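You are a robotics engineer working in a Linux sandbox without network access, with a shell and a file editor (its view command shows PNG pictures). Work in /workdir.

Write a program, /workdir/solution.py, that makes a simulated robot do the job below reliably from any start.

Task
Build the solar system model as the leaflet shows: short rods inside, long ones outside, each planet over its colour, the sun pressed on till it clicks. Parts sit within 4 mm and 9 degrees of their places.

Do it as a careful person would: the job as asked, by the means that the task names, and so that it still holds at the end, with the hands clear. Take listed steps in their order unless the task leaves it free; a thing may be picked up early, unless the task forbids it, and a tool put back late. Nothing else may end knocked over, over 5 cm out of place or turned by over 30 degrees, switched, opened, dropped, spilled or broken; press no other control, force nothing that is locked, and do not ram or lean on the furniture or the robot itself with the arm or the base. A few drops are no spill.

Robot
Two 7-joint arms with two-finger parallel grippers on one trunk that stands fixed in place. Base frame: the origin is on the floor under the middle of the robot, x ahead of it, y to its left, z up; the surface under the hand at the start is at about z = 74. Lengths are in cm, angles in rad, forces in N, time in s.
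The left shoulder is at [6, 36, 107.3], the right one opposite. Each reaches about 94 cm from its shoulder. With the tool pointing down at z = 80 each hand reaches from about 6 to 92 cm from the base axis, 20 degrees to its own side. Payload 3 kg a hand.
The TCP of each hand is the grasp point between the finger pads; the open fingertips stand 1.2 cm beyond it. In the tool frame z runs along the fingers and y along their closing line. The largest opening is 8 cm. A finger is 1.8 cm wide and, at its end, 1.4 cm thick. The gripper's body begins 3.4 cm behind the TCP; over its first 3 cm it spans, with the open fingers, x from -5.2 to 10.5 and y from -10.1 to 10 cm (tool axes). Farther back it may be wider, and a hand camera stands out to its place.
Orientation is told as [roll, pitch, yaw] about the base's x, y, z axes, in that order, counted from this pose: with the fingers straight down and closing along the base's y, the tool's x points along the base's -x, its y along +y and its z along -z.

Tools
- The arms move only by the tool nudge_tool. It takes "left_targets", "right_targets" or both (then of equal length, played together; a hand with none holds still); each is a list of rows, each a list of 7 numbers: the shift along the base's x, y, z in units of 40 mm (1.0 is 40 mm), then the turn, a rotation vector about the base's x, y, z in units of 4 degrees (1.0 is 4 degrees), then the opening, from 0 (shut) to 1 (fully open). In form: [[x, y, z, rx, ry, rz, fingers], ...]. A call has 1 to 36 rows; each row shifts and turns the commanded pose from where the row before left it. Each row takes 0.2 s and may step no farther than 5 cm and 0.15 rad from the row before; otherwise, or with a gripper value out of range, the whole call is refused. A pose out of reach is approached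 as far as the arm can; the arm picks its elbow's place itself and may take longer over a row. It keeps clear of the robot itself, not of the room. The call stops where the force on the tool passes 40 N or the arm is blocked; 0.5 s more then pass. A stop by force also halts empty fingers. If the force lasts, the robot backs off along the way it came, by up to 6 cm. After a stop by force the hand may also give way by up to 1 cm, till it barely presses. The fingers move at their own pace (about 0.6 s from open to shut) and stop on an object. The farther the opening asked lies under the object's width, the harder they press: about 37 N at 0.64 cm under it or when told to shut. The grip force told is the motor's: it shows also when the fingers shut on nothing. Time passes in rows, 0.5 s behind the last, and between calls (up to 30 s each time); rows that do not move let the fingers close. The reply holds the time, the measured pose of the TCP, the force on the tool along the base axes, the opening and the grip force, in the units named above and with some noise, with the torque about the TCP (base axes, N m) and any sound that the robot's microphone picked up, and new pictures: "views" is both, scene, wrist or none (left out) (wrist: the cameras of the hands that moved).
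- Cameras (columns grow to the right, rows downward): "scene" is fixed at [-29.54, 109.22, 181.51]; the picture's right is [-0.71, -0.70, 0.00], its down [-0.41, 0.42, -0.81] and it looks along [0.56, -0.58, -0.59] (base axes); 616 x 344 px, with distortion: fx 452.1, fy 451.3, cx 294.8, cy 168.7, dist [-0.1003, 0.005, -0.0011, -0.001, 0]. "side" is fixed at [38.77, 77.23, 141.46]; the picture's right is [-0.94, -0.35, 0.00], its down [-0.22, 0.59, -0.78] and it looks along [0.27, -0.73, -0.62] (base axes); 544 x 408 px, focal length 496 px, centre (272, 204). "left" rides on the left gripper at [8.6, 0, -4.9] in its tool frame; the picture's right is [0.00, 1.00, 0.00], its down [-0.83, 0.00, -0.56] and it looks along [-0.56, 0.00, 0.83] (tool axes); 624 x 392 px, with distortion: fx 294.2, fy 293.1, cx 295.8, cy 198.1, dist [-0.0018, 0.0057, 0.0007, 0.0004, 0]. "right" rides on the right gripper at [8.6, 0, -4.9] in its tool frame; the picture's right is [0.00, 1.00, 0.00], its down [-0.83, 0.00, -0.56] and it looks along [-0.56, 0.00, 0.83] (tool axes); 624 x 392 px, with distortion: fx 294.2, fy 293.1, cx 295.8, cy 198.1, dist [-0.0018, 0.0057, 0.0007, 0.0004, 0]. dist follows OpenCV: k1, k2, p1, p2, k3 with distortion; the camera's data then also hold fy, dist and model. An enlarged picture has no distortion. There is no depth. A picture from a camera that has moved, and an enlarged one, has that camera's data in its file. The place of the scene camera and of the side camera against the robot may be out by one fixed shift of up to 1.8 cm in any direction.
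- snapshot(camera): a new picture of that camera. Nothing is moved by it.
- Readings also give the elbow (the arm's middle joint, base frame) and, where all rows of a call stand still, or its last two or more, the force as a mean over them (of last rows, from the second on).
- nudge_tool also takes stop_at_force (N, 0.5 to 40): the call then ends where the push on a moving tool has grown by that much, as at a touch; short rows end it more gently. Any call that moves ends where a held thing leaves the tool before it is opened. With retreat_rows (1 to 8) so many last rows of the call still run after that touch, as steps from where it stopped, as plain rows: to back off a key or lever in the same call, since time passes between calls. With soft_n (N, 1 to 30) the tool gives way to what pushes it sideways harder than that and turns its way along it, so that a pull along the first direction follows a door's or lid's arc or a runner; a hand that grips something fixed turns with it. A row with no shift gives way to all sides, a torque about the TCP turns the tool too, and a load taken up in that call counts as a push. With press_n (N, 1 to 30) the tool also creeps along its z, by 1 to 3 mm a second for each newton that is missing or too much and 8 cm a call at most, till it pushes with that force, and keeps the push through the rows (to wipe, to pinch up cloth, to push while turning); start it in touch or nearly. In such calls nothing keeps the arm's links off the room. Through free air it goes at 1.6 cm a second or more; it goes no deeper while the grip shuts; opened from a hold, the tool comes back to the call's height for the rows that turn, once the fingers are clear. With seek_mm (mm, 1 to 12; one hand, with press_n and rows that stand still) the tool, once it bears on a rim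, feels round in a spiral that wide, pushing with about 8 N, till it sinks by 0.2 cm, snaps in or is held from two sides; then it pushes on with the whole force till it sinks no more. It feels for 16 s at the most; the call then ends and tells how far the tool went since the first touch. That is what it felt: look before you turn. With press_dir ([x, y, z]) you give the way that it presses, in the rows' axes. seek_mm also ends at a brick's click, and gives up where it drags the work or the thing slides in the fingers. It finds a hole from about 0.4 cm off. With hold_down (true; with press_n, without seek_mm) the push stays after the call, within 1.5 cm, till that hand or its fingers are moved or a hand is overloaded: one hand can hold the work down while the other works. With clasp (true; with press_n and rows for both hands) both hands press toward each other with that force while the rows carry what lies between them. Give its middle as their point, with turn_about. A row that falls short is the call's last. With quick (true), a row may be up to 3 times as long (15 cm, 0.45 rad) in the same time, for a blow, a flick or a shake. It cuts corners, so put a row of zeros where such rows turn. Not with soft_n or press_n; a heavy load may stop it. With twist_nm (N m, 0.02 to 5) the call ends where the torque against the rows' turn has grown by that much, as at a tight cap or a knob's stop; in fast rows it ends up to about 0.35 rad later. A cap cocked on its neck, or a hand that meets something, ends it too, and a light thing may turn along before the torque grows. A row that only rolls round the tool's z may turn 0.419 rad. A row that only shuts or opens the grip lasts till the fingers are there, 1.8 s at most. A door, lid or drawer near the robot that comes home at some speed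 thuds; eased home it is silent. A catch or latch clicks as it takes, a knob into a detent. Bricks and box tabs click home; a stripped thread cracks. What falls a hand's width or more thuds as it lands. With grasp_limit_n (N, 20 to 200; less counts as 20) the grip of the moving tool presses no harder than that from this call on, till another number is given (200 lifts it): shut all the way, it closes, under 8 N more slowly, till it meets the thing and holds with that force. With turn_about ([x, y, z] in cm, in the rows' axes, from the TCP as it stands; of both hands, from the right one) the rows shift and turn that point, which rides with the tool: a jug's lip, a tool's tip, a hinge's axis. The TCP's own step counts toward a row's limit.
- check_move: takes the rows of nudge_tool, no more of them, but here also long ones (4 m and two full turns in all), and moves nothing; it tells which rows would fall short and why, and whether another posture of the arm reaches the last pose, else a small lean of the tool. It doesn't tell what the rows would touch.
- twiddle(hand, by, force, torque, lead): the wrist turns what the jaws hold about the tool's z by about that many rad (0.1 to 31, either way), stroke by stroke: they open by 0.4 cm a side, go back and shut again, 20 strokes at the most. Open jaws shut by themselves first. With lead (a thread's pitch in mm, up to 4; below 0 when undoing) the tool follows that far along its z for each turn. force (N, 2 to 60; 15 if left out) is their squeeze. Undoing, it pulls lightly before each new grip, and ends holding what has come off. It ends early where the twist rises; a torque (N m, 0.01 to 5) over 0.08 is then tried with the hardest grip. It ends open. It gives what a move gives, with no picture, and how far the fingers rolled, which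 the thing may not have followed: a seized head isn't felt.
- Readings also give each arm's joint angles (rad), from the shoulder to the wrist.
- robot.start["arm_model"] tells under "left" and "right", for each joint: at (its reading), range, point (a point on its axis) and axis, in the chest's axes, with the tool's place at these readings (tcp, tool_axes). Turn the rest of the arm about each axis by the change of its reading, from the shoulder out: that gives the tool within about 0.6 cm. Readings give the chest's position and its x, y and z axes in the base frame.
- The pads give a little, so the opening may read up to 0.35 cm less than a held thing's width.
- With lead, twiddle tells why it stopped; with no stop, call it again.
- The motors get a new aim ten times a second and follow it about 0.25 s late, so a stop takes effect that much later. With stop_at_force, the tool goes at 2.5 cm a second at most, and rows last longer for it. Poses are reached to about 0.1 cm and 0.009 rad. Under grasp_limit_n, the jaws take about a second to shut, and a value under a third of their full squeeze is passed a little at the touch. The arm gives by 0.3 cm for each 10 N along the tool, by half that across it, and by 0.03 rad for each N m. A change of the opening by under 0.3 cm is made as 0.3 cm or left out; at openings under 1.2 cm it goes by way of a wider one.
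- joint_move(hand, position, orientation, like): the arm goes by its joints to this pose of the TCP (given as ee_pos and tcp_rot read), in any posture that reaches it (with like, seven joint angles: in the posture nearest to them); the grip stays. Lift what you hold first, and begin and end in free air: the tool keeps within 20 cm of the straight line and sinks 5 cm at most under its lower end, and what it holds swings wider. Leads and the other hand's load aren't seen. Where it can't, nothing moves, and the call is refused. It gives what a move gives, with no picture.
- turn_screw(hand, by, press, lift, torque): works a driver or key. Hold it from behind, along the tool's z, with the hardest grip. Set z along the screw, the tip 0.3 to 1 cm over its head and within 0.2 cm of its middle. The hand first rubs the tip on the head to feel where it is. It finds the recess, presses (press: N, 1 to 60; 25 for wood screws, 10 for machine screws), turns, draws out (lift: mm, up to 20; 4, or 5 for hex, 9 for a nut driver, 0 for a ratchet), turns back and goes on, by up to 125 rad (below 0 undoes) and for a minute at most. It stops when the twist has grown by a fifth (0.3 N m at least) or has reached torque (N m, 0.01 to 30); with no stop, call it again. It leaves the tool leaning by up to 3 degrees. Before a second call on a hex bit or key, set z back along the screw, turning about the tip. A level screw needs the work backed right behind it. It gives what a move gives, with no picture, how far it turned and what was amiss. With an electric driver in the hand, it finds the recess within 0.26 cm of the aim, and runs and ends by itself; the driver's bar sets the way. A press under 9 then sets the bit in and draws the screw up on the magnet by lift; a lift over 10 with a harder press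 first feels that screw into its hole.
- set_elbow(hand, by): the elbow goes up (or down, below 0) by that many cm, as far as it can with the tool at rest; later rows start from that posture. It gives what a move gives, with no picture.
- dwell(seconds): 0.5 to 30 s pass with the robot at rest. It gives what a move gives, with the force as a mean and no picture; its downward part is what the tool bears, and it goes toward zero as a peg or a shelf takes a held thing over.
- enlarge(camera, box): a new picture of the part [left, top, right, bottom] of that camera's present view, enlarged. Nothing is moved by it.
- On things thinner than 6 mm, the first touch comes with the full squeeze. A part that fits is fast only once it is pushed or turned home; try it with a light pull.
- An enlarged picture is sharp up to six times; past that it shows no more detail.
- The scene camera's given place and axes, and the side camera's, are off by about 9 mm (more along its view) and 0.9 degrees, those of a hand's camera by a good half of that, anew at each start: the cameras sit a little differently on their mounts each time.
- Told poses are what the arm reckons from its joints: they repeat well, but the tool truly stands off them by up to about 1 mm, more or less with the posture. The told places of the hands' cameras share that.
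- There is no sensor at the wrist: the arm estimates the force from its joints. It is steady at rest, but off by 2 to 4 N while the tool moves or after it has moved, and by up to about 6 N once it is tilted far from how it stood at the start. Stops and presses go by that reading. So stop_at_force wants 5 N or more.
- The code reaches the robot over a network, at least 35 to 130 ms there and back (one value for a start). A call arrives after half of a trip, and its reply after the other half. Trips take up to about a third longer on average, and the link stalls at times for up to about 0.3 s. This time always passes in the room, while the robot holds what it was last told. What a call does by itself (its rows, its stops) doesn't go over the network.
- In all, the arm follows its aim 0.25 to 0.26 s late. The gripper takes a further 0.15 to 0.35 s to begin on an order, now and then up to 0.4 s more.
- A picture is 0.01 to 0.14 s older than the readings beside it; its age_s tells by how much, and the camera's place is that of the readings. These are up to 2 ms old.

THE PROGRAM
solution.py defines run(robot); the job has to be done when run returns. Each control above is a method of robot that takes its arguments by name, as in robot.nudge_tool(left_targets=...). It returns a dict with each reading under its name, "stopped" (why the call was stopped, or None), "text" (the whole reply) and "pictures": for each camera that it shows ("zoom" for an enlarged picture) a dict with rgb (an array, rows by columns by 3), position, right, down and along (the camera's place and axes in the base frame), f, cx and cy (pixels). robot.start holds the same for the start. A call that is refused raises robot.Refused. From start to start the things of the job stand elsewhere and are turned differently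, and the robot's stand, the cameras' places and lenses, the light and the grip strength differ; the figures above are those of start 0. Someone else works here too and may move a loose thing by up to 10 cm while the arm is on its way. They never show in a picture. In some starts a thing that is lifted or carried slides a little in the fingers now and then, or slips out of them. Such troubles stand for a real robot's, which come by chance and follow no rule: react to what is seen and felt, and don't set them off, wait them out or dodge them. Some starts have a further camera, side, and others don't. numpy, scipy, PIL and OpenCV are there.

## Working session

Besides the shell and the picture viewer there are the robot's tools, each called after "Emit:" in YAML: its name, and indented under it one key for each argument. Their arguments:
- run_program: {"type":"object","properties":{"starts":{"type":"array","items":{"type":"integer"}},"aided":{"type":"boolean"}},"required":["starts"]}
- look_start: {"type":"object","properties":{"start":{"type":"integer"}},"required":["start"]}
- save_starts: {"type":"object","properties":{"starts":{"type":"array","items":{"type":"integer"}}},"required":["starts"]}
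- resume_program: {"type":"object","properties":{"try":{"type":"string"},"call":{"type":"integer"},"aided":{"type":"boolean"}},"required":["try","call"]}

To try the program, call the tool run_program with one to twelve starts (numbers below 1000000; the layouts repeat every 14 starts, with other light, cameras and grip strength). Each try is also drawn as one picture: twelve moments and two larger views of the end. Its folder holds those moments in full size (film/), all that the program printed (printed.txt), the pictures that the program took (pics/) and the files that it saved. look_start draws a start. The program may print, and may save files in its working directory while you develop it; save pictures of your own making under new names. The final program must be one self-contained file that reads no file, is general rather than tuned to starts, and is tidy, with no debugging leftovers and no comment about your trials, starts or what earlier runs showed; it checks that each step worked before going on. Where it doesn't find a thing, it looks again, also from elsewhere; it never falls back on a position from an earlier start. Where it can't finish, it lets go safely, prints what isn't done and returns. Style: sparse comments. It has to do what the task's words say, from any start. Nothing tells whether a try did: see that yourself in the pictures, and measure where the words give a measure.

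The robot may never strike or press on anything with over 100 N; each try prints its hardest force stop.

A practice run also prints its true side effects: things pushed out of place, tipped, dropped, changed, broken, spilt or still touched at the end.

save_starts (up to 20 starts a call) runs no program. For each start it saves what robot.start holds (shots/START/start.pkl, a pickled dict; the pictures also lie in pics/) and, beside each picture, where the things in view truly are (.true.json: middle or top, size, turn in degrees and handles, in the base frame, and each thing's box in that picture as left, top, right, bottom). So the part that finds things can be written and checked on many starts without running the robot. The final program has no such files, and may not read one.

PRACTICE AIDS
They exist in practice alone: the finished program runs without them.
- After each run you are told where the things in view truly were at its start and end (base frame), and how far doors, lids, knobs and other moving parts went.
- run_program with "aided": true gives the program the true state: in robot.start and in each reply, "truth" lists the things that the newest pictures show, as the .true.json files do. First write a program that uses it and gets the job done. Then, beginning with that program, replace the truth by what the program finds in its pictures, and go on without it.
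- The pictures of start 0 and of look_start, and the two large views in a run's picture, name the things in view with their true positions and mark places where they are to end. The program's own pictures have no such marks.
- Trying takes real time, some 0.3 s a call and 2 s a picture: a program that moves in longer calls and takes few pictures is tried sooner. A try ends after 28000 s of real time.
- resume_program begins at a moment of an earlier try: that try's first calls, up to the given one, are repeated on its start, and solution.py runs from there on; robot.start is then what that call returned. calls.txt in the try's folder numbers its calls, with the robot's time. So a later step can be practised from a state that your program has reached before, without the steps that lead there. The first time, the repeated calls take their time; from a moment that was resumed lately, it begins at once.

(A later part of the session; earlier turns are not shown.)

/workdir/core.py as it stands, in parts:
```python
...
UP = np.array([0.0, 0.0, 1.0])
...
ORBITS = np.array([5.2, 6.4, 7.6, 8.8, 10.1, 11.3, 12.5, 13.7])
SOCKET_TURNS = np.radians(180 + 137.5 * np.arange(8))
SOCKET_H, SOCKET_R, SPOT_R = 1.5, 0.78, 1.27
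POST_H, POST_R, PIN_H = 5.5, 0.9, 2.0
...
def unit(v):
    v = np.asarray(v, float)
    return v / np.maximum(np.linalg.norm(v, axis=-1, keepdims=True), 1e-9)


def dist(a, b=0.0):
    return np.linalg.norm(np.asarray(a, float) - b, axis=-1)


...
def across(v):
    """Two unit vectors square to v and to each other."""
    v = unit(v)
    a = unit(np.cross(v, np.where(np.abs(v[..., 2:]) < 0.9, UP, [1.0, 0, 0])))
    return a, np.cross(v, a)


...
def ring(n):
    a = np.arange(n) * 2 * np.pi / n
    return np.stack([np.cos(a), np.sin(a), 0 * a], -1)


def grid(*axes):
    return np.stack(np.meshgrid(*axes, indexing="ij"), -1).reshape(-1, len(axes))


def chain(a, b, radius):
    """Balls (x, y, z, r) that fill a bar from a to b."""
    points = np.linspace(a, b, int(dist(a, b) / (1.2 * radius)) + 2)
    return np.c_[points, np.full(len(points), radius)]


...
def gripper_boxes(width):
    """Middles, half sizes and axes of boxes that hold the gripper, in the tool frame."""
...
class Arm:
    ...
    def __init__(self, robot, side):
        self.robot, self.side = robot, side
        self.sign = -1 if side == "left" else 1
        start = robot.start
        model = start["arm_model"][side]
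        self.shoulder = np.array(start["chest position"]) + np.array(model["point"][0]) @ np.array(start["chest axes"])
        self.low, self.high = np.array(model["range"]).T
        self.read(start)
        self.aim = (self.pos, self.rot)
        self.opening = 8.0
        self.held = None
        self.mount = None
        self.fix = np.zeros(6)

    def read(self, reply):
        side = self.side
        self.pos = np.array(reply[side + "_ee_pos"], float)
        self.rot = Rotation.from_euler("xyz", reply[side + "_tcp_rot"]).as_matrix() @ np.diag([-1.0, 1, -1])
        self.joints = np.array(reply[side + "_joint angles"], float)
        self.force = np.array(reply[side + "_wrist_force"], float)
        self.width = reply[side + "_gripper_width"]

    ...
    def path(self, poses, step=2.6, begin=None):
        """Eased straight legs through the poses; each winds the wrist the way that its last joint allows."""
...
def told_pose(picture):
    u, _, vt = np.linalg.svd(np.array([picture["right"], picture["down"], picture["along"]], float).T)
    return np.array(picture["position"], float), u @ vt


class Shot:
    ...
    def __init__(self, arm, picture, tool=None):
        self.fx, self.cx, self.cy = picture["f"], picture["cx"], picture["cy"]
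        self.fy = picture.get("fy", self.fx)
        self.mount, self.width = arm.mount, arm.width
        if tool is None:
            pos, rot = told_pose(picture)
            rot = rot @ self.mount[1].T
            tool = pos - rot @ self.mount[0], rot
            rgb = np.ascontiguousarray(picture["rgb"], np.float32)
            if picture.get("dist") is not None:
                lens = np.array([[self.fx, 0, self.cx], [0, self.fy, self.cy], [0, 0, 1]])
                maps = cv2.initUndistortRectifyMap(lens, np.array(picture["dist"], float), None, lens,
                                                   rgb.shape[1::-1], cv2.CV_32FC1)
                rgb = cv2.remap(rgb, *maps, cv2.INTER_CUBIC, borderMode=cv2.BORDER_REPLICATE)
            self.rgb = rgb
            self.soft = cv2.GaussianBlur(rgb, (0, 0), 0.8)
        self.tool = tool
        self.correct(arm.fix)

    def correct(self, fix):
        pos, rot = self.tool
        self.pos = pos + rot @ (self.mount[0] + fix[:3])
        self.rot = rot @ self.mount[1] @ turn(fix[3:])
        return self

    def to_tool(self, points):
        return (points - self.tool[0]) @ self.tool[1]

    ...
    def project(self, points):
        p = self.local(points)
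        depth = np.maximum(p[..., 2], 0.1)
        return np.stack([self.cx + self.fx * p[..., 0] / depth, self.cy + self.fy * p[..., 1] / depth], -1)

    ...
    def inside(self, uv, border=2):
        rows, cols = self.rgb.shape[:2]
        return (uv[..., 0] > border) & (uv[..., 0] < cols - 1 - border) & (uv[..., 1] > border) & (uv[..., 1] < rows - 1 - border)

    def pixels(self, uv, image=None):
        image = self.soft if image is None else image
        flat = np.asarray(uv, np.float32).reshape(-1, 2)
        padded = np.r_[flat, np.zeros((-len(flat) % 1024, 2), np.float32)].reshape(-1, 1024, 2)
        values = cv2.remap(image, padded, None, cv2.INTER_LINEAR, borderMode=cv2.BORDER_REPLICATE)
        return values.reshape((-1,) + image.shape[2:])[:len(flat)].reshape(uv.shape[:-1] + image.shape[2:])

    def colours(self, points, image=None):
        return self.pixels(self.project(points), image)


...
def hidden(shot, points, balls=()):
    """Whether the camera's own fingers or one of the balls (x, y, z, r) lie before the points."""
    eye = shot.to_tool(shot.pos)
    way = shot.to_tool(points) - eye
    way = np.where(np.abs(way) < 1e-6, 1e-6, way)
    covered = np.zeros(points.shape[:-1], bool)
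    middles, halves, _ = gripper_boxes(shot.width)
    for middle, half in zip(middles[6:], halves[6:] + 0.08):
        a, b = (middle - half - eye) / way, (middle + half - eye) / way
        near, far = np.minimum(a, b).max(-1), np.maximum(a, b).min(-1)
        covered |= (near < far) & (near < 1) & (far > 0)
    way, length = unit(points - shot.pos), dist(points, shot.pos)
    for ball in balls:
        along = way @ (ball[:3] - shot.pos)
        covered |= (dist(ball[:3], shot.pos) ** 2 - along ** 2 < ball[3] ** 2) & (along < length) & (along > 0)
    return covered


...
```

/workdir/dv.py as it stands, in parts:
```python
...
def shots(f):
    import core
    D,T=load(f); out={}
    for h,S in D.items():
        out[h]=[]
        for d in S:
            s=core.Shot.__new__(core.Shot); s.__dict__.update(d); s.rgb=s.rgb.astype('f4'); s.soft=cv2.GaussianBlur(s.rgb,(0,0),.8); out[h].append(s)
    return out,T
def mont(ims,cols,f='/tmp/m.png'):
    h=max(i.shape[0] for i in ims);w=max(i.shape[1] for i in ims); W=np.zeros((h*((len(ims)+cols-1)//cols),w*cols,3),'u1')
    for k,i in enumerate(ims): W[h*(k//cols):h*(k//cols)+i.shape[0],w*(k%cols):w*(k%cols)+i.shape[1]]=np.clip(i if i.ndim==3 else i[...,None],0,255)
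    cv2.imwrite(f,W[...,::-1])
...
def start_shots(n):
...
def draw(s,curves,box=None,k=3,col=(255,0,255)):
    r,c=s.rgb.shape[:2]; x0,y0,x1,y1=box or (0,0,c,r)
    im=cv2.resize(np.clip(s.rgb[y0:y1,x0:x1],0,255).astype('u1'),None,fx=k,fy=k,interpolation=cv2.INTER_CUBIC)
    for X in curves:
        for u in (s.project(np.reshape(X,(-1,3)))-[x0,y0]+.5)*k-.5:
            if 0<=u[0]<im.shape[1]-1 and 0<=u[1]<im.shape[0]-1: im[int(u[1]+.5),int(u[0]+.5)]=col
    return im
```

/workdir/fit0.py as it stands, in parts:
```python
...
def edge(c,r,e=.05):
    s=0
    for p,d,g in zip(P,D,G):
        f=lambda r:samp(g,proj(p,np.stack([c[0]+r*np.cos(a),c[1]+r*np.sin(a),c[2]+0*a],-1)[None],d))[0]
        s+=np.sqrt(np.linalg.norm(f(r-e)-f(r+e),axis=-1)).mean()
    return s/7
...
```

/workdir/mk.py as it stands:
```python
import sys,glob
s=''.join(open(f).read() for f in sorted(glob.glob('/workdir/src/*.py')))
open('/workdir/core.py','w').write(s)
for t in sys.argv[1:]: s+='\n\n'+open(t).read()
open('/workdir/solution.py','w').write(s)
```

View /tmp/m.png

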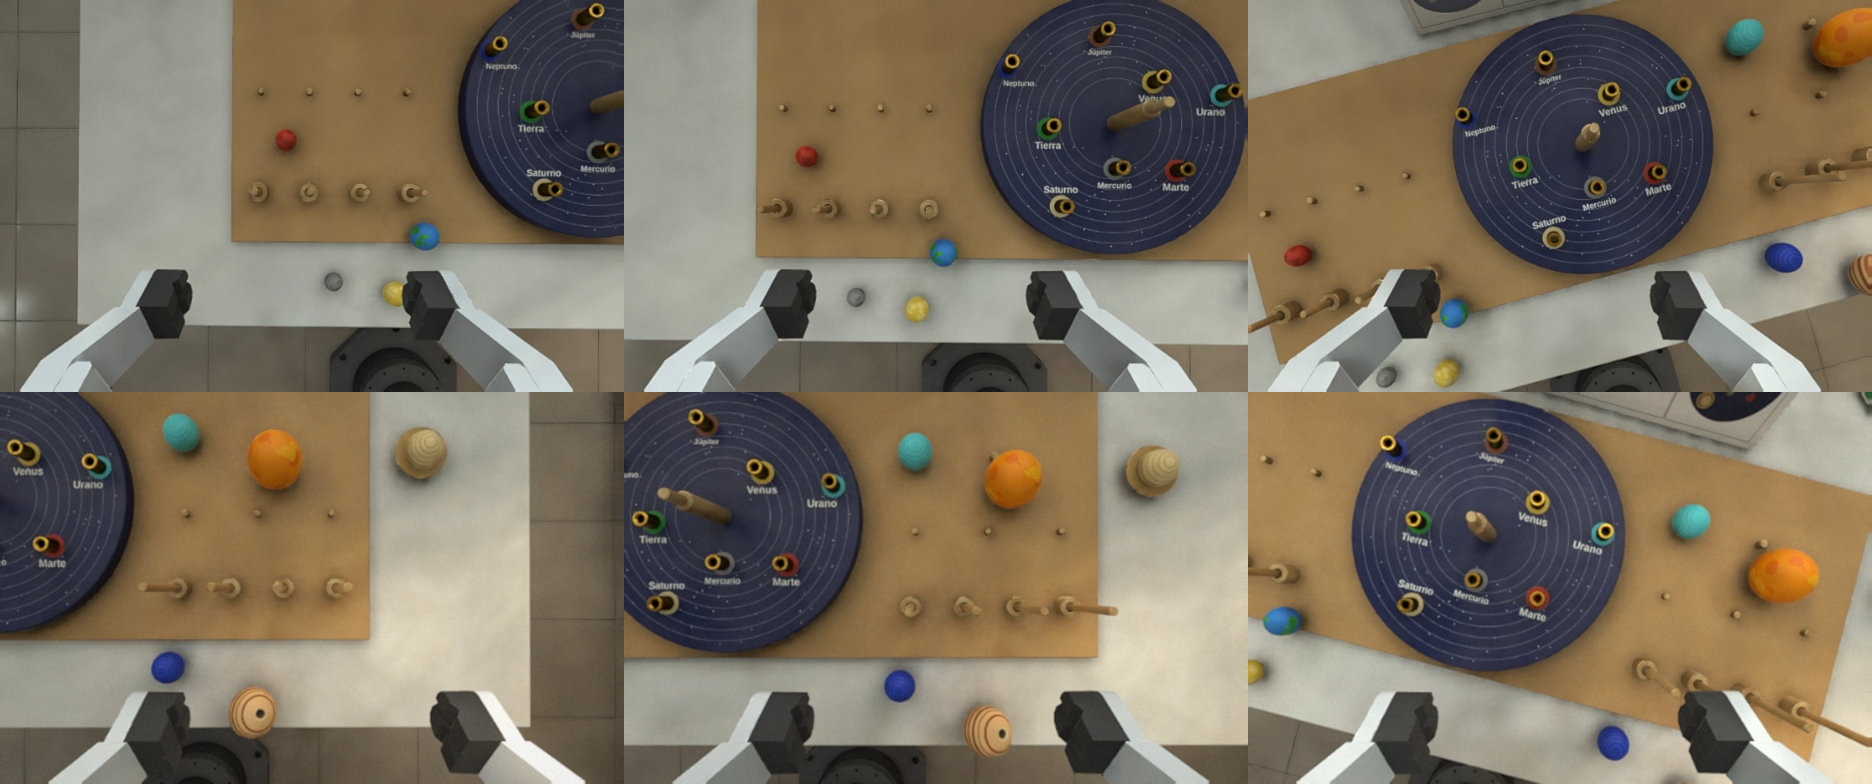

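View /workdir/start0/pics/000_side.png

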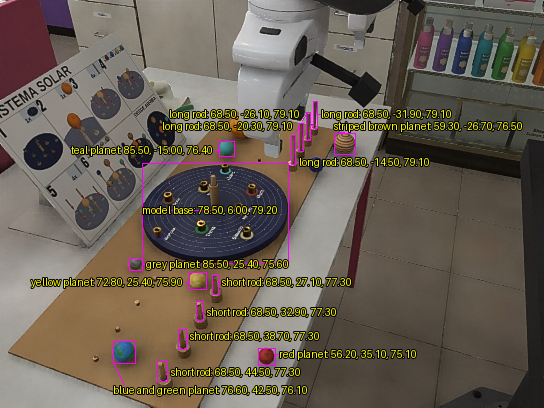

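```bash
cd /workdir
cat > src/d_fit.py <<'E'


# ---------------------------------------------------------------- fitting shapes to edges

def any_edge(profile):
    return dist(profile[:, 2:], profile[:, :-2]) / (0.012 * profile[:, 1:-1].sum(-1) + 2.0)


def dark_edge(profile):
    grey = np.log(np.maximum(profile.sum(-1), 0) + 30)
    return 13 * np.maximum(grey[:, 2:] - grey[:, :-2], 0)


def line_on_navy(profile):
    grey = profile.sum(-1)
    side = np.pad(grey, ((0, 0), (5, 5)), mode="edge")
    navy = np.median(profile[..., 2] - 1.02 * profile[..., 0], axis=1) > 0
    return (np.maximum(grey - np.maximum(side[:, :-10], side[:, 10:]), 0) * navy[:, None])[:, 1:-1] / 5


@dataclass
class Edge:
    """Points on an outline, the outline's direction there and the way out of the shape."""
    points: np.ndarray
    along: np.ndarray
    outward: np.ndarray
    response: object = any_edge
    in_front: bool = False


def circle(centre, radius, n, axis=UP, response=any_edge):
    a, b = across(axis)
    out = ring(n)[:, :2] @ [a, b]
    return Edge(centre + radius * out, np.cross(axis, out), out, response)


def ball_outline(shot, centre, radius, n=48):
    way = centre - shot.pos
    near = min((radius / dist(way)) ** 2, 0.9)
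    return circle(centre - near * way, radius * np.sqrt(1 - near), n, unit(way))


def bar_outline(shot, a, b, radius, n=14):
    axis = unit(b - a)
    way = a - shot.pos
    way = way - axis * (way @ axis)
    near = min((radius / max(dist(way), 1e-6)) ** 2, 1)
    side = np.cross(axis, unit(way))
    out = np.repeat([side, -side], n, 0)
    line = np.tile(np.linspace(a, b, n), (2, 1))
    return Edge(line - near * way + radius * np.sqrt(1 - near) * out, np.tile(axis, (2 * n, 1)), out)


def hidden(shot, points, balls=()):
    """Whether the camera's own fingers or one of the balls (x, y, z, r) lie before the points."""
    eye = shot.to_tool(shot.pos)
    way = shot.to_tool(points) - eye
    way = np.where(np.abs(way) < 1e-6, 1e-6, way)
    covered = np.zeros(points.shape[:-1], bool)
    middles, halves, _ = gripper_boxes(shot.width)
    for middle, half in zip(middles[6:], halves[6:] + 0.08):
        a, b = (middle - half - eye) / way, (middle + half - eye) / way
        near, far = np.minimum(a, b).max(-1), np.maximum(a, b).min(-1)
        covered |= (near < far) & (near < 1) & (far > 0)
    if len(balls):
        reach = balls[:, :3] - shot.pos
        along = unit(points - shot.pos) @ reach.T
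        covered |= ((dist(reach) ** 2 - along ** 2 < balls[:, 3] ** 2) & (along > 0)
                    & (along < dist(points, shot.pos)[..., None])).any(-1)
    return covered


def trace(shot, edge, span, balls):
    """Seeks the picture's edge across the outline. Gives places, normals, weights and what is in view."""
    uv = shot.project(edge.points)
    tangent = unit(shot.project(edge.points + 0.01 * edge.along) - uv)
    normal = tangent[:, ::-1] * [1, -1]
    normal *= np.sign(((shot.project(edge.points + 0.01 * edge.outward) - uv) * normal).sum(-1, keepdims=True))
    steps = np.arange(-span - 3, span + 3.01, 0.5)
    line = uv[:, None] + shot.grain * steps[:, None] * normal[:, None]
    strength = edge.response(sum(shot.pixels(line + k * shot.grain * tangent[:, None]) for k in (-1, 0, 1)) / 3)
    steps = steps[1:-1]
    k = (strength * np.exp(-0.7 * (steps / span) ** 2) * (np.abs(steps) <= span)).argmax(1).clip(1, len(steps) - 2)
    a, b, c = (strength[np.arange(len(k)), k + j] for j in (-1, 0, 1))
    seen = shot.inside(uv, 3) & (edge.in_front or ~hidden(shot, edge.points, balls))
    peak = (b >= a) & (b >= c) & seen
    offset = steps[k] + 0.25 * (a - c) / np.minimum(a - 2 * b + c, -1e-6) * peak
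    return uv + shot.grain * offset[:, None] * normal, normal / shot.grain, peak * np.clip(b - 0.5, 0, 1), seen


def fit_edges(shots, outline, start, spread, spans, balls=()):
    """Fits x so that the edges outline(x, shot) lie on the pictures' edges. Gives x and the share that then does."""
    x, start, share = np.array(start, float), np.array(start, float), 0.0
    for span in spans:
        marks = [[np.concatenate(part) for part in zip(*(trace(shot, e, span, balls) for e in outline(x, shot)))]
                 for shot in shots]
        weight, seen = (np.concatenate([mark[i] for mark in marks]) for i in (2, 3))

        def misses(y):
            points = [np.concatenate([e.points for e in outline(y, shot)]) for shot in shots]
            return np.concatenate([((shot.project(p) - mark[0]) * mark[1]).sum(-1)
                                   for shot, p, mark in zip(shots, points, marks)])

        def cost(y):
            miss = misses(y) / max(0.25 * span, 0.5)
            return np.r_[np.sign(miss) * np.sqrt(weight * np.log1p(miss ** 2)), (y - start) / spread]

        x = least_squares(cost, x, x_scale=spread, max_nfev=10, ftol=1e-4).x
        share = (weight * (np.abs(misses(x)) < max(0.8, 0.4 * span))).sum() / max(seen.sum(), 16)
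    return x, share


# ---------------------------------------------------------------- the camera's mount, from the finger pads

def pad_outline(shot):
    front, top, heel, back = 0.88, 1.05, -0.45, shot.width / 2 + 0.88
    inner, t = shot.width / 2 + 0.15, np.linspace(0.08, 0.92, 12)[:, None]
    points, along, outward = [], [], []
    for mirror in np.array([[1, 1, 1], [1, -1, 1]]):
        for a, b, out in np.array([((front, back, heel), (front, back, top), (0, 1, 0)),
                                   ((front, back - 0.06, heel), (-front, back - 0.06, heel), (0, 1, 0)),
                                   ((front, inner, top), (front, back, top), (0, 0, 1)),
                                   ((-front, inner, heel + 0.05), (-front, back - 0.1, heel + 0.05), (-1, 0, 0))]) * mirror:
            points.append(a + t * (b - a))
            along.append(0 * t + unit(b - a))
            outward.append(0 * t + out)
    points, along, outward = (np.concatenate(part) @ shot.tool[1].T for part in (points, along, outward))
    return Edge(shot.tool[0] + points, along, outward, dark_edge, True)


def mount_from_pads(shot):
    pads = pad_outline(shot.correct(np.zeros(6)))
    shifts = grid(*[np.arange(-1.5, 1.51, 0.1)] * 3)
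    grey = np.log(np.maximum(shot.soft.sum(-1), 0) + 30)
    moved, out = pads.points[::2] - (shifts @ shot.tool[1].T)[:, None], 0.1 * pads.outward[::2]
    contrast = shot.colours(moved + out, grey) - shot.colours(moved - out, grey)
    start = np.r_[shifts[contrast.clip(-0.3, 0.9).mean(1).argmax()], 0, 0, 0]
    return fit_edges([shot], lambda x, s: [pad_outline(s.correct(x))], start, [0.5] * 3 + [0.006] * 3, (4, 2.5, 1.5))[0]
E
cat > src/e_base.py <<'E'


# ---------------------------------------------------------------- the base: x, y, z of its plate, and its turn

def sockets(base):
    a = SOCKET_TURNS + base[3]
    return base[:3] + np.c_[ORBITS * np.cos(a), ORBITS * np.sin(a), 0 * a]


def base_balls(base):
    return np.concatenate([chain(base[:3], base[:3] + (POST_H + PIN_H - 0.6) * UP, POST_R)]
                          + [chain(s + 0.3 * UP, s + (SOCKET_H - 0.5) * UP, SOCKET_R + 0.05) for s in sockets(base)])


def base_outline(base):
    out, few = ring(72), np.tile(ring(16), (8, 1))
    lines = base[:3] + ((ORBITS - 0.025)[:, None, None] * out).reshape(-1, 3)
    out = np.tile(out, (8, 1))
    return [Edge(lines, np.cross(UP, out), out, line_on_navy),
            Edge(np.repeat(sockets(base), 16, 0) + SPOT_R * few, np.cross(UP, few), few)]


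def fit_base(shot, base, balls=(), spans=(4, 2, 1.5)):
    balls = np.r_[base_balls(base), np.reshape(balls, (-1, 4))]
    return fit_edges([shot], lambda x, s: base_outline(x), base, [0.5, 0.5, 0.4, 0.02], spans, balls)


def find_base(shot, level):
    """Finds the navy disc, then its orbit lines, then the turn of its coloured spots."""
    blue = np.clip(8 * np.log((shot.soft[..., 2] + 5) / (shot.soft[..., 0] + 5)) - 0.5, -1, 1)

    def mean(image, points):
        uv = shot.project(points)
        return (shot.pixels(uv, image) * shot.inside(uv)).mean(-1)

    around = np.arange(-30, 30.1, 0.6)
    centres = grid(shot.pos[0] + around, shot.pos[1] + around, [level])[:, None]
    centre = centres[(2 * mean(blue, centres + np.r_[ring(40) * 14.2, ring(20) * 9.5])
                      - mean(blue, centres + ring(40) * 16.5)).argmax(), 0]
    grey = shot.soft.sum(-1)
    ridge = np.clip(grey - cv2.GaussianBlur(grey, (0, 0), 2.0), -8, 8) * (blue > 0)
    lines = (ORBITS[:, None, None] * ring(24)).reshape(-1, 3)
    slide = (centre - shot.pos) / (centre - shot.pos)[2]
    steps = grid(*[np.arange(-1.6, 1.61, 0.12)] * 2, np.arange(-2.5, 2.51, 0.5))
    centres = (centre + steps * [1, 1, 0] + steps[:, 2:] * slide)[:, None]
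    centre = centres[mean(ridge, centres + lines).argmax(), 0]
    bases = [np.r_[centre, a] for a in np.radians(np.arange(-180, 180))]
    spots = np.array([(sockets(b)[:, None] + np.r_[1.05 * ring(8), 0.6 * ring(8) + SOCKET_H * UP]).reshape(-1, 3) for b in bases])
    navy = np.median(shot.colours(centre + 10.7 * ring(60)), 0)
    marked = np.minimum(dist(np.log((shot.soft + 15) / (navy + 15))), 0.6)
    return fit_base(shot, bases[mean(marked, spots).argmax()])


def calibrate(shots, bases):
    """The camera's true place on its hand: the pads fix it near by, the level plate fixes its tilt."""
    def outline(x, shot):
        k = 6 + 4 * shots.index(shot)
        return [pad_outline(shot.correct(x[:6]))] + base_outline(x[k:k + 4])

    start = np.r_[shots[0].fix, np.ravel(bases)]
    spread = np.r_[[0.5] * 3, [0.01] * 3, [1, 1, 1, 0.03] * len(shots)]
    x, _ = fit_edges(shots, outline, start, spread, (2.5, 1.5, 1.5), base_balls(bases[0]))
    return x[:6], x[6:].reshape(-1, 4)
E
python3 - <<'E'
import re
s=open('/workdir/src/c_shot.py').read()
s=s.replace("""        self.mount, self.width = arm.mount, arm.width
""","""        self.mount, self.width = arm.mount, arm.width
        self.grain = np.sqrt(self.fx / arm.lens["f"])
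""").replace("cv2.GaussianBlur(rgb, (0, 0), 0.8)","cv2.GaussianBlur(rgb, (0, 0), 0.8 * self.grain)").replace("""        pos, rot = self.tool
        self.pos =""","""        pos, rot = self.tool
        self.fix = fix
        self.pos =""")
open('/workdir/src/c_shot.py','w').write(s)
s=open('/workdir/src/b_arm.py').read()
s=s.replace("""        self.mount = None
""","""        self.lens = start["pictures"][side]
        pos, rot = told_pose(self.lens)
        self.mount = (self.rot.T @ (pos - self.pos), self.rot.T @ rot)
""")
open('/workdir/src/b_arm.py','w').write(s)
s=open('/workdir/dv.py').read()
s=s.replace("s.soft=cv2.GaussianBlur(s.rgb,(0,0),.8)","s.grain=d.get('grain',1.); s.soft=cv2.GaussianBlur(s.rgb,(0,0),.8*s.grain)")
open('/workdir/dv.py','w').write(s)
E
python3 mk.py; cat > /tmp/t.py <<'E'
import sys; sys.path.insert(0,'/workdir')
import dv,core,numpy as np,time
from core import *
for f in('009_start5','009_start11'):
    S,T=dv.shots(f'runs/{f}/survey.pkl'); print(T[0]['centre'])
    for h in S:
        ss=S[h][1:3]; t=time.time(); fix=mount_from_pads(ss[1]); print(h,fix,time.time()-t)
        B=[]
        for s in ss:
            t=time.time(); b,sh=find_base(s.correct(fix),76.4); print(b,sh,time.time()-t); B.append(b)
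        t=time.time(); fix,B=calibrate(ss,B); print(fix,time.time()-t); print(B)
        print(fit_base(S[h][0].correct(fix),B[0]))
E
python3 /tmp/t.py
```

```text
[78.5, 1.0, 79.2]
left [ 0.15   0.044 -1.109  0.001 -0.004 -0.004] 0.2407064437866211
[78.624  1.086 76.078  0.003] 0.6803256368264556 0.1410667896270752
[78.595  1.094 76.209  0.002] 0.7344576771009268 0.14982986450195312
[ 0.111 -0.025 -1.155  0.006  0.001 -0.006] 0.11474275588989258
[[78.795  1.043 76.33   0.004]
 [78.713  0.96  76.306  0.004]]
(array([78.834,  1.027, 76.317,  0.003]), np.float64(0.7767374422706541))
right [-0.302 -0.538  0.381  0.003  0.001  0.002] 0.14945459365844727
[78.412  1.159 76.241  0.   ] 0.7226520709155762 0.14431428909301758
[78.388  1.147 76.281  0.002] 0.7709164150805395 0.1481339931488037
[-0.318 -0.54   0.356  0.007  0.002  0.003] 0.15143418312072754
[[78.541  1.114 76.275  0.001]
 [78.506  1.137 76.32   0.   ]]
(array([78.526,  1.113, 76.25 ,  0.001]), np.float64(0.7602996254681648))
[78.5, 11.0, 79.2]
left [ 1.206  0.203  0.081 -0.001  0.     0.001] 0.12417173385620117
[78.593 11.157 76.411  0.006] 0.6778748227583598 0.14691543579101562
[78.474 11.117 76.333  0.005] 0.6973656131260431 0.1369929313659668
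[ 1.163  0.271 -0.014  0.009 -0.004  0.003] 0.13219809532165527
[[78.823 11.223 76.427  0.004]
 [78.761 11.128 76.454  0.003]]
(array([78.822, 11.265, 76.377,  0.001]), np.float64(0.7462342754790657))
right [ 0.134 -0.236 -0.315  0.     0.006  0.01 ] 0.1430373191833496
[78.441 11.112 76.415  0.004] 0.728736669838834 0.14675211906433105
[78.433 11.106 76.37   0.004] 0.7754683332770551 0.19513988494873047
[ 0.149 -0.239 -0.286 -0.001  0.008  0.013] 0.21033120155334473
[[78.482 11.048 76.324  0.001]
 [78.475 11.041 76.293  0.001]]
(array([78.473, 11.099, 76.259,  0.002]), np.float64(0.778540266047623))
```

```bash
cd /workdir && cat > /tmp/t.py <<'E'
import sys,os; sys.path.insert(0,'/workdir')
import dv,core,numpy as np,time
from core import *
ns=sorted(int(n) for n in os.listdir('shots'))
ims=[]
for n in ns[:26]:
    S,T=dv.start_shots(n)
    for h in S:
        ims.append(cv2.resize(S[h][1].rgb,None,fx=.4,fy=.4,interpolation=cv2.INTER_AREA))
dv.mont(ims,8)
E
python3 /tmp/t.py
```

```text
(no output)
```

View /tmp/m.png

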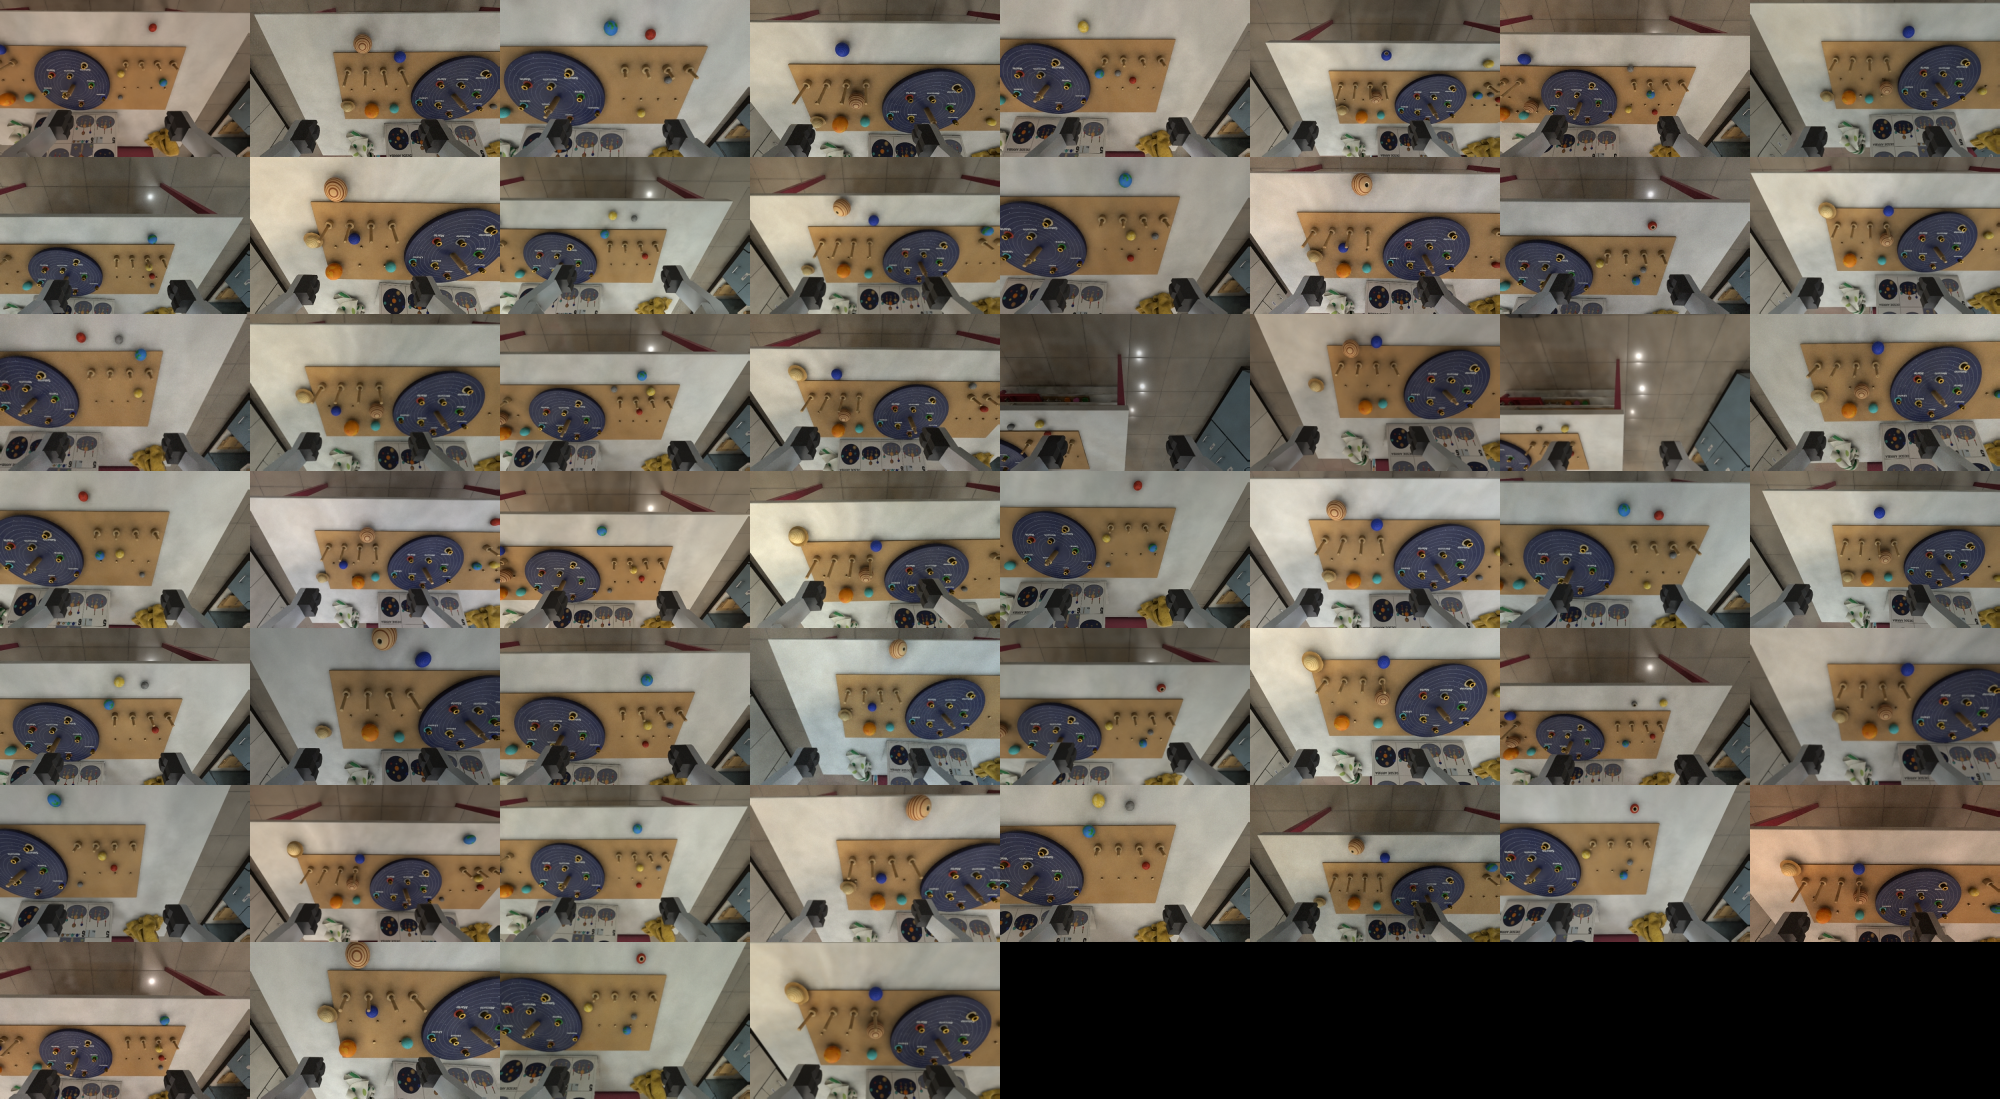

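```bash
cd /workdir && cat > /tmp/t.py <<'E'
import sys,os; sys.path.insert(0,'/workdir')
import dv,core,numpy as np,time,pickle
from core import *
ns=sorted(int(n) for n in os.listdir('shots'))
RAD={'grey planet':1.1,'yellow planet':1.45,'blue and green planet':1.6,'red planet':1.25,'striped brown planet':2.6,'ringed planet':2.0,'teal planet':1.85}
C={}; mats=[]; fails=0
for n in ns:
    S,T=dv.start_shots(n); tb=[t for t in T if t['name']=='model base'][0]['centre']
    for h in S:
        s=S[h][1]; s.correct(mount_from_pads(s))
        b,sh=fit_base(s,np.r_[tb[0],tb[1],76.4,0],spans=(8,4,2))
        d=b[:3]-[tb[0],tb[1],76.4]
        if sh<.2: d*=0
        P=grid(np.arange(63,89,1.),np.arange(-39,39,1.)+tb[1],[74.6]); P=P[dist(P[:,:2],tb[:2])>18]; ok=s.inside(s.project(P))&~hidden(s,P)
        mat=np.median(s.colours(P[ok]),0); mats.append(mat)
        for t in T:
            if t['name'] in RAD:
                c=np.array(t['centre'])+d; r=RAD[t['name']]
                if not s.inside(s.project(c),10) or hidden(s,c[None])[0]: continue
                x,sh=fit_edges([s],lambda x,s:[ball_outline(s,x,r)],c,[.4,.4,.2],(3,2))
                pts=np.concatenate([ball_outline(s,x,r*k,12).points for k in(.25,.5,.7)])
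                C.setdefault(t['name'],[]).append(np.r_[np.log((s.colours(pts).mean(0)+10)/(mat+10)),sh])
print(np.mean(mats,0),np.std(mats,0))
for k,v in C.items():
    v=np.array(v); f=np.c_[v[:,0]-v[:,1],v[:,2]-v[:,1],v[:,1],v[:,3]]; print(k,len(v),np.median(f,0),f.std(0),f.min(0),f.max(0))
E
python3 /tmp/t.py
```

```text
[136.768 107.005  70.244] [9.865 7.667 5.692]
grey planet 32 [-0.18   0.306 -0.29   0.75 ] [0.031 0.043 0.094 0.166] [-0.223  0.1   -0.519  0.321] [-0.058  0.343 -0.123  0.979]
yellow planet 33 [-0.079 -0.321  0.128  0.663] [0.019 0.069 0.092 0.147] [-0.141 -0.415 -0.078  0.133] [-0.046 -0.002  0.283  0.911]
blue and green planet 29 [-0.866  0.582 -0.167  0.667] [0.075 0.065 0.066 0.151] [-0.922  0.406 -0.317  0.163] [-0.496  0.654 -0.029  0.812]
red planet 27 [ 0.689  0.1   -0.916  0.688] [0.154 0.032 0.153 0.157] [ 0.203  0.051 -1.064  0.205] [ 0.733  0.174 -0.463  0.935]
teal planet 40 [-0.851  0.327  0.036  0.75 ] [0.013 0.01  0.049 0.083] [-0.883  0.309 -0.062  0.521] [-0.817  0.347  0.145  0.917]
striped brown planet 29 [ 0.054 -0.005 -0.148  0.57 ] [0.02  0.014 0.128 0.138] [-0.006 -0.035 -0.306  0.25 ] [0.084 0.032 0.126 0.833]
ringed planet 26 [-0.079 -0.009  0.148  0.446] [0.011 0.011 0.126 0.12 ] [-0.096 -0.033 -0.055  0.159] [-0.055  0.01   0.383  0.708]
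```

```bash
cd /workdir && ls runs/008_start0 runs/008_start0/pics runs/007_start0; cat runs/008_start0/calls.txt | head -30; cat runs/009_start5/pics/$(ls runs/009_start5/pics | grep json | head -8 | tail -1); cat > /tmp/t.py <<'E'
import sys; sys.path.insert(0,'/workdir')
import dv,core,numpy as np,time
from core import *
S,T=dv.shots(f'runs/009_start5/survey.pkl')
dv.mont([dv.draw(S['left'][1],[],(120,160,360,280),4),dv.draw(S['right'][1],[],(260,160,500,280),4),dv.draw(S['right'][0],[],(200,10,460,130),4),dv.draw(S['left'][2],[],(480,130,624,250),4)],2)
E
python3 /tmp/t.py
```

```text
runs/007_start0:
calls.txt
film
film.png
pics
printed.txt
s0.pkl
s0.png
s1.pkl
s1.png
s2.pkl
s2.png
s3.pkl
s3.png
s4.pkl
s4.png
s5.pkl
s5.png
solution.py

runs/008_start0:
calls.txt
film
film.png
p0.pkl
p0.png
p1.pkl
p1.png
p2.pkl
p2.png
p3.pkl
p3.png
pics
printed.txt
r0.pkl
r0.png
r1.pkl
r1.png
r2.pkl
r2.png
r3.pkl
r3.png
r4.pkl
r4.png
solution.py

runs/008_start0/pics:
000_left.json
000_left.png
000_right.json
000_right.png
000_scene.json
000_scene.png
000_side.json
000_side.png
029_left.json
029_left.png
031_left.json
031_left.png
033_left.json
033_left.png
036_left.json
036_left.png
037_side.json
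037_side.png
041_left.json
041_left.png
042_side.json
042_side.png
045_side.json
045_side.png
048_side.json
048_side.png
053_left.json
053_left.png
056_side.json
056_side.png
059_left.json
059_left.png
060_side.json
060_side.png
063_side.json
063_side.png
071_side.json
071_side.png
077_side.json
077_side.png
080_left.json
080_left.png
082_side.json
082_side.png
085_side.json
085_side.png
087_side.json
087_side.png
090_side.json
090_side.png
091_zoom.json
091_zoom.png
1 3.6 s nudge_tool
2 7.1 s nudge_tool
3 10.5 s nudge_tool
4 12.6 s nudge_tool
5 14.3 s nudge_tool
6 15.8 s nudge_tool
7 17.4 s nudge_tool
8 19.5 s nudge_tool
9 20.7 s nudge_tool
10 22.1 s nudge_tool
11 22.9 s nudge_tool
12 23.6 s nudge_tool
13 24.4 s nudge_tool
14 25.1 s nudge_tool
15 25.9 s nudge_tool
16 26.6 s nudge_tool
17 27.4 s nudge_tool
18 28.1 s nudge_tool
19 29.7 s nudge_tool
20 30.8 s nudge_tool
21 34.9 s nudge_tool
22 38.3 s nudge_tool
23 38.3 s snapshot
24 40.4 s nudge_tool
25 40.4 s snapshot
26 41.6 s nudge_tool
27 41.6 s snapshot
28 43.4 s nudge_tool
29 43.4 s snapshot
30 43.5 s snapshot
{"position": [74.3, 6.78, 108.85], "right": [-0.263, -0.9649, 0.0006], "down": [-0.9647, 0.263, 0.0045], "along": [-0.0046, 0.0005, -1.0], "f": 294.2, "cx": 295.8, "cy": 198.1, "fy": 293.1, "dist": [-0.0018, 0.0057, 0.0007, 0.0004, 0], "model": "radial", "age_s": 0.037}
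```

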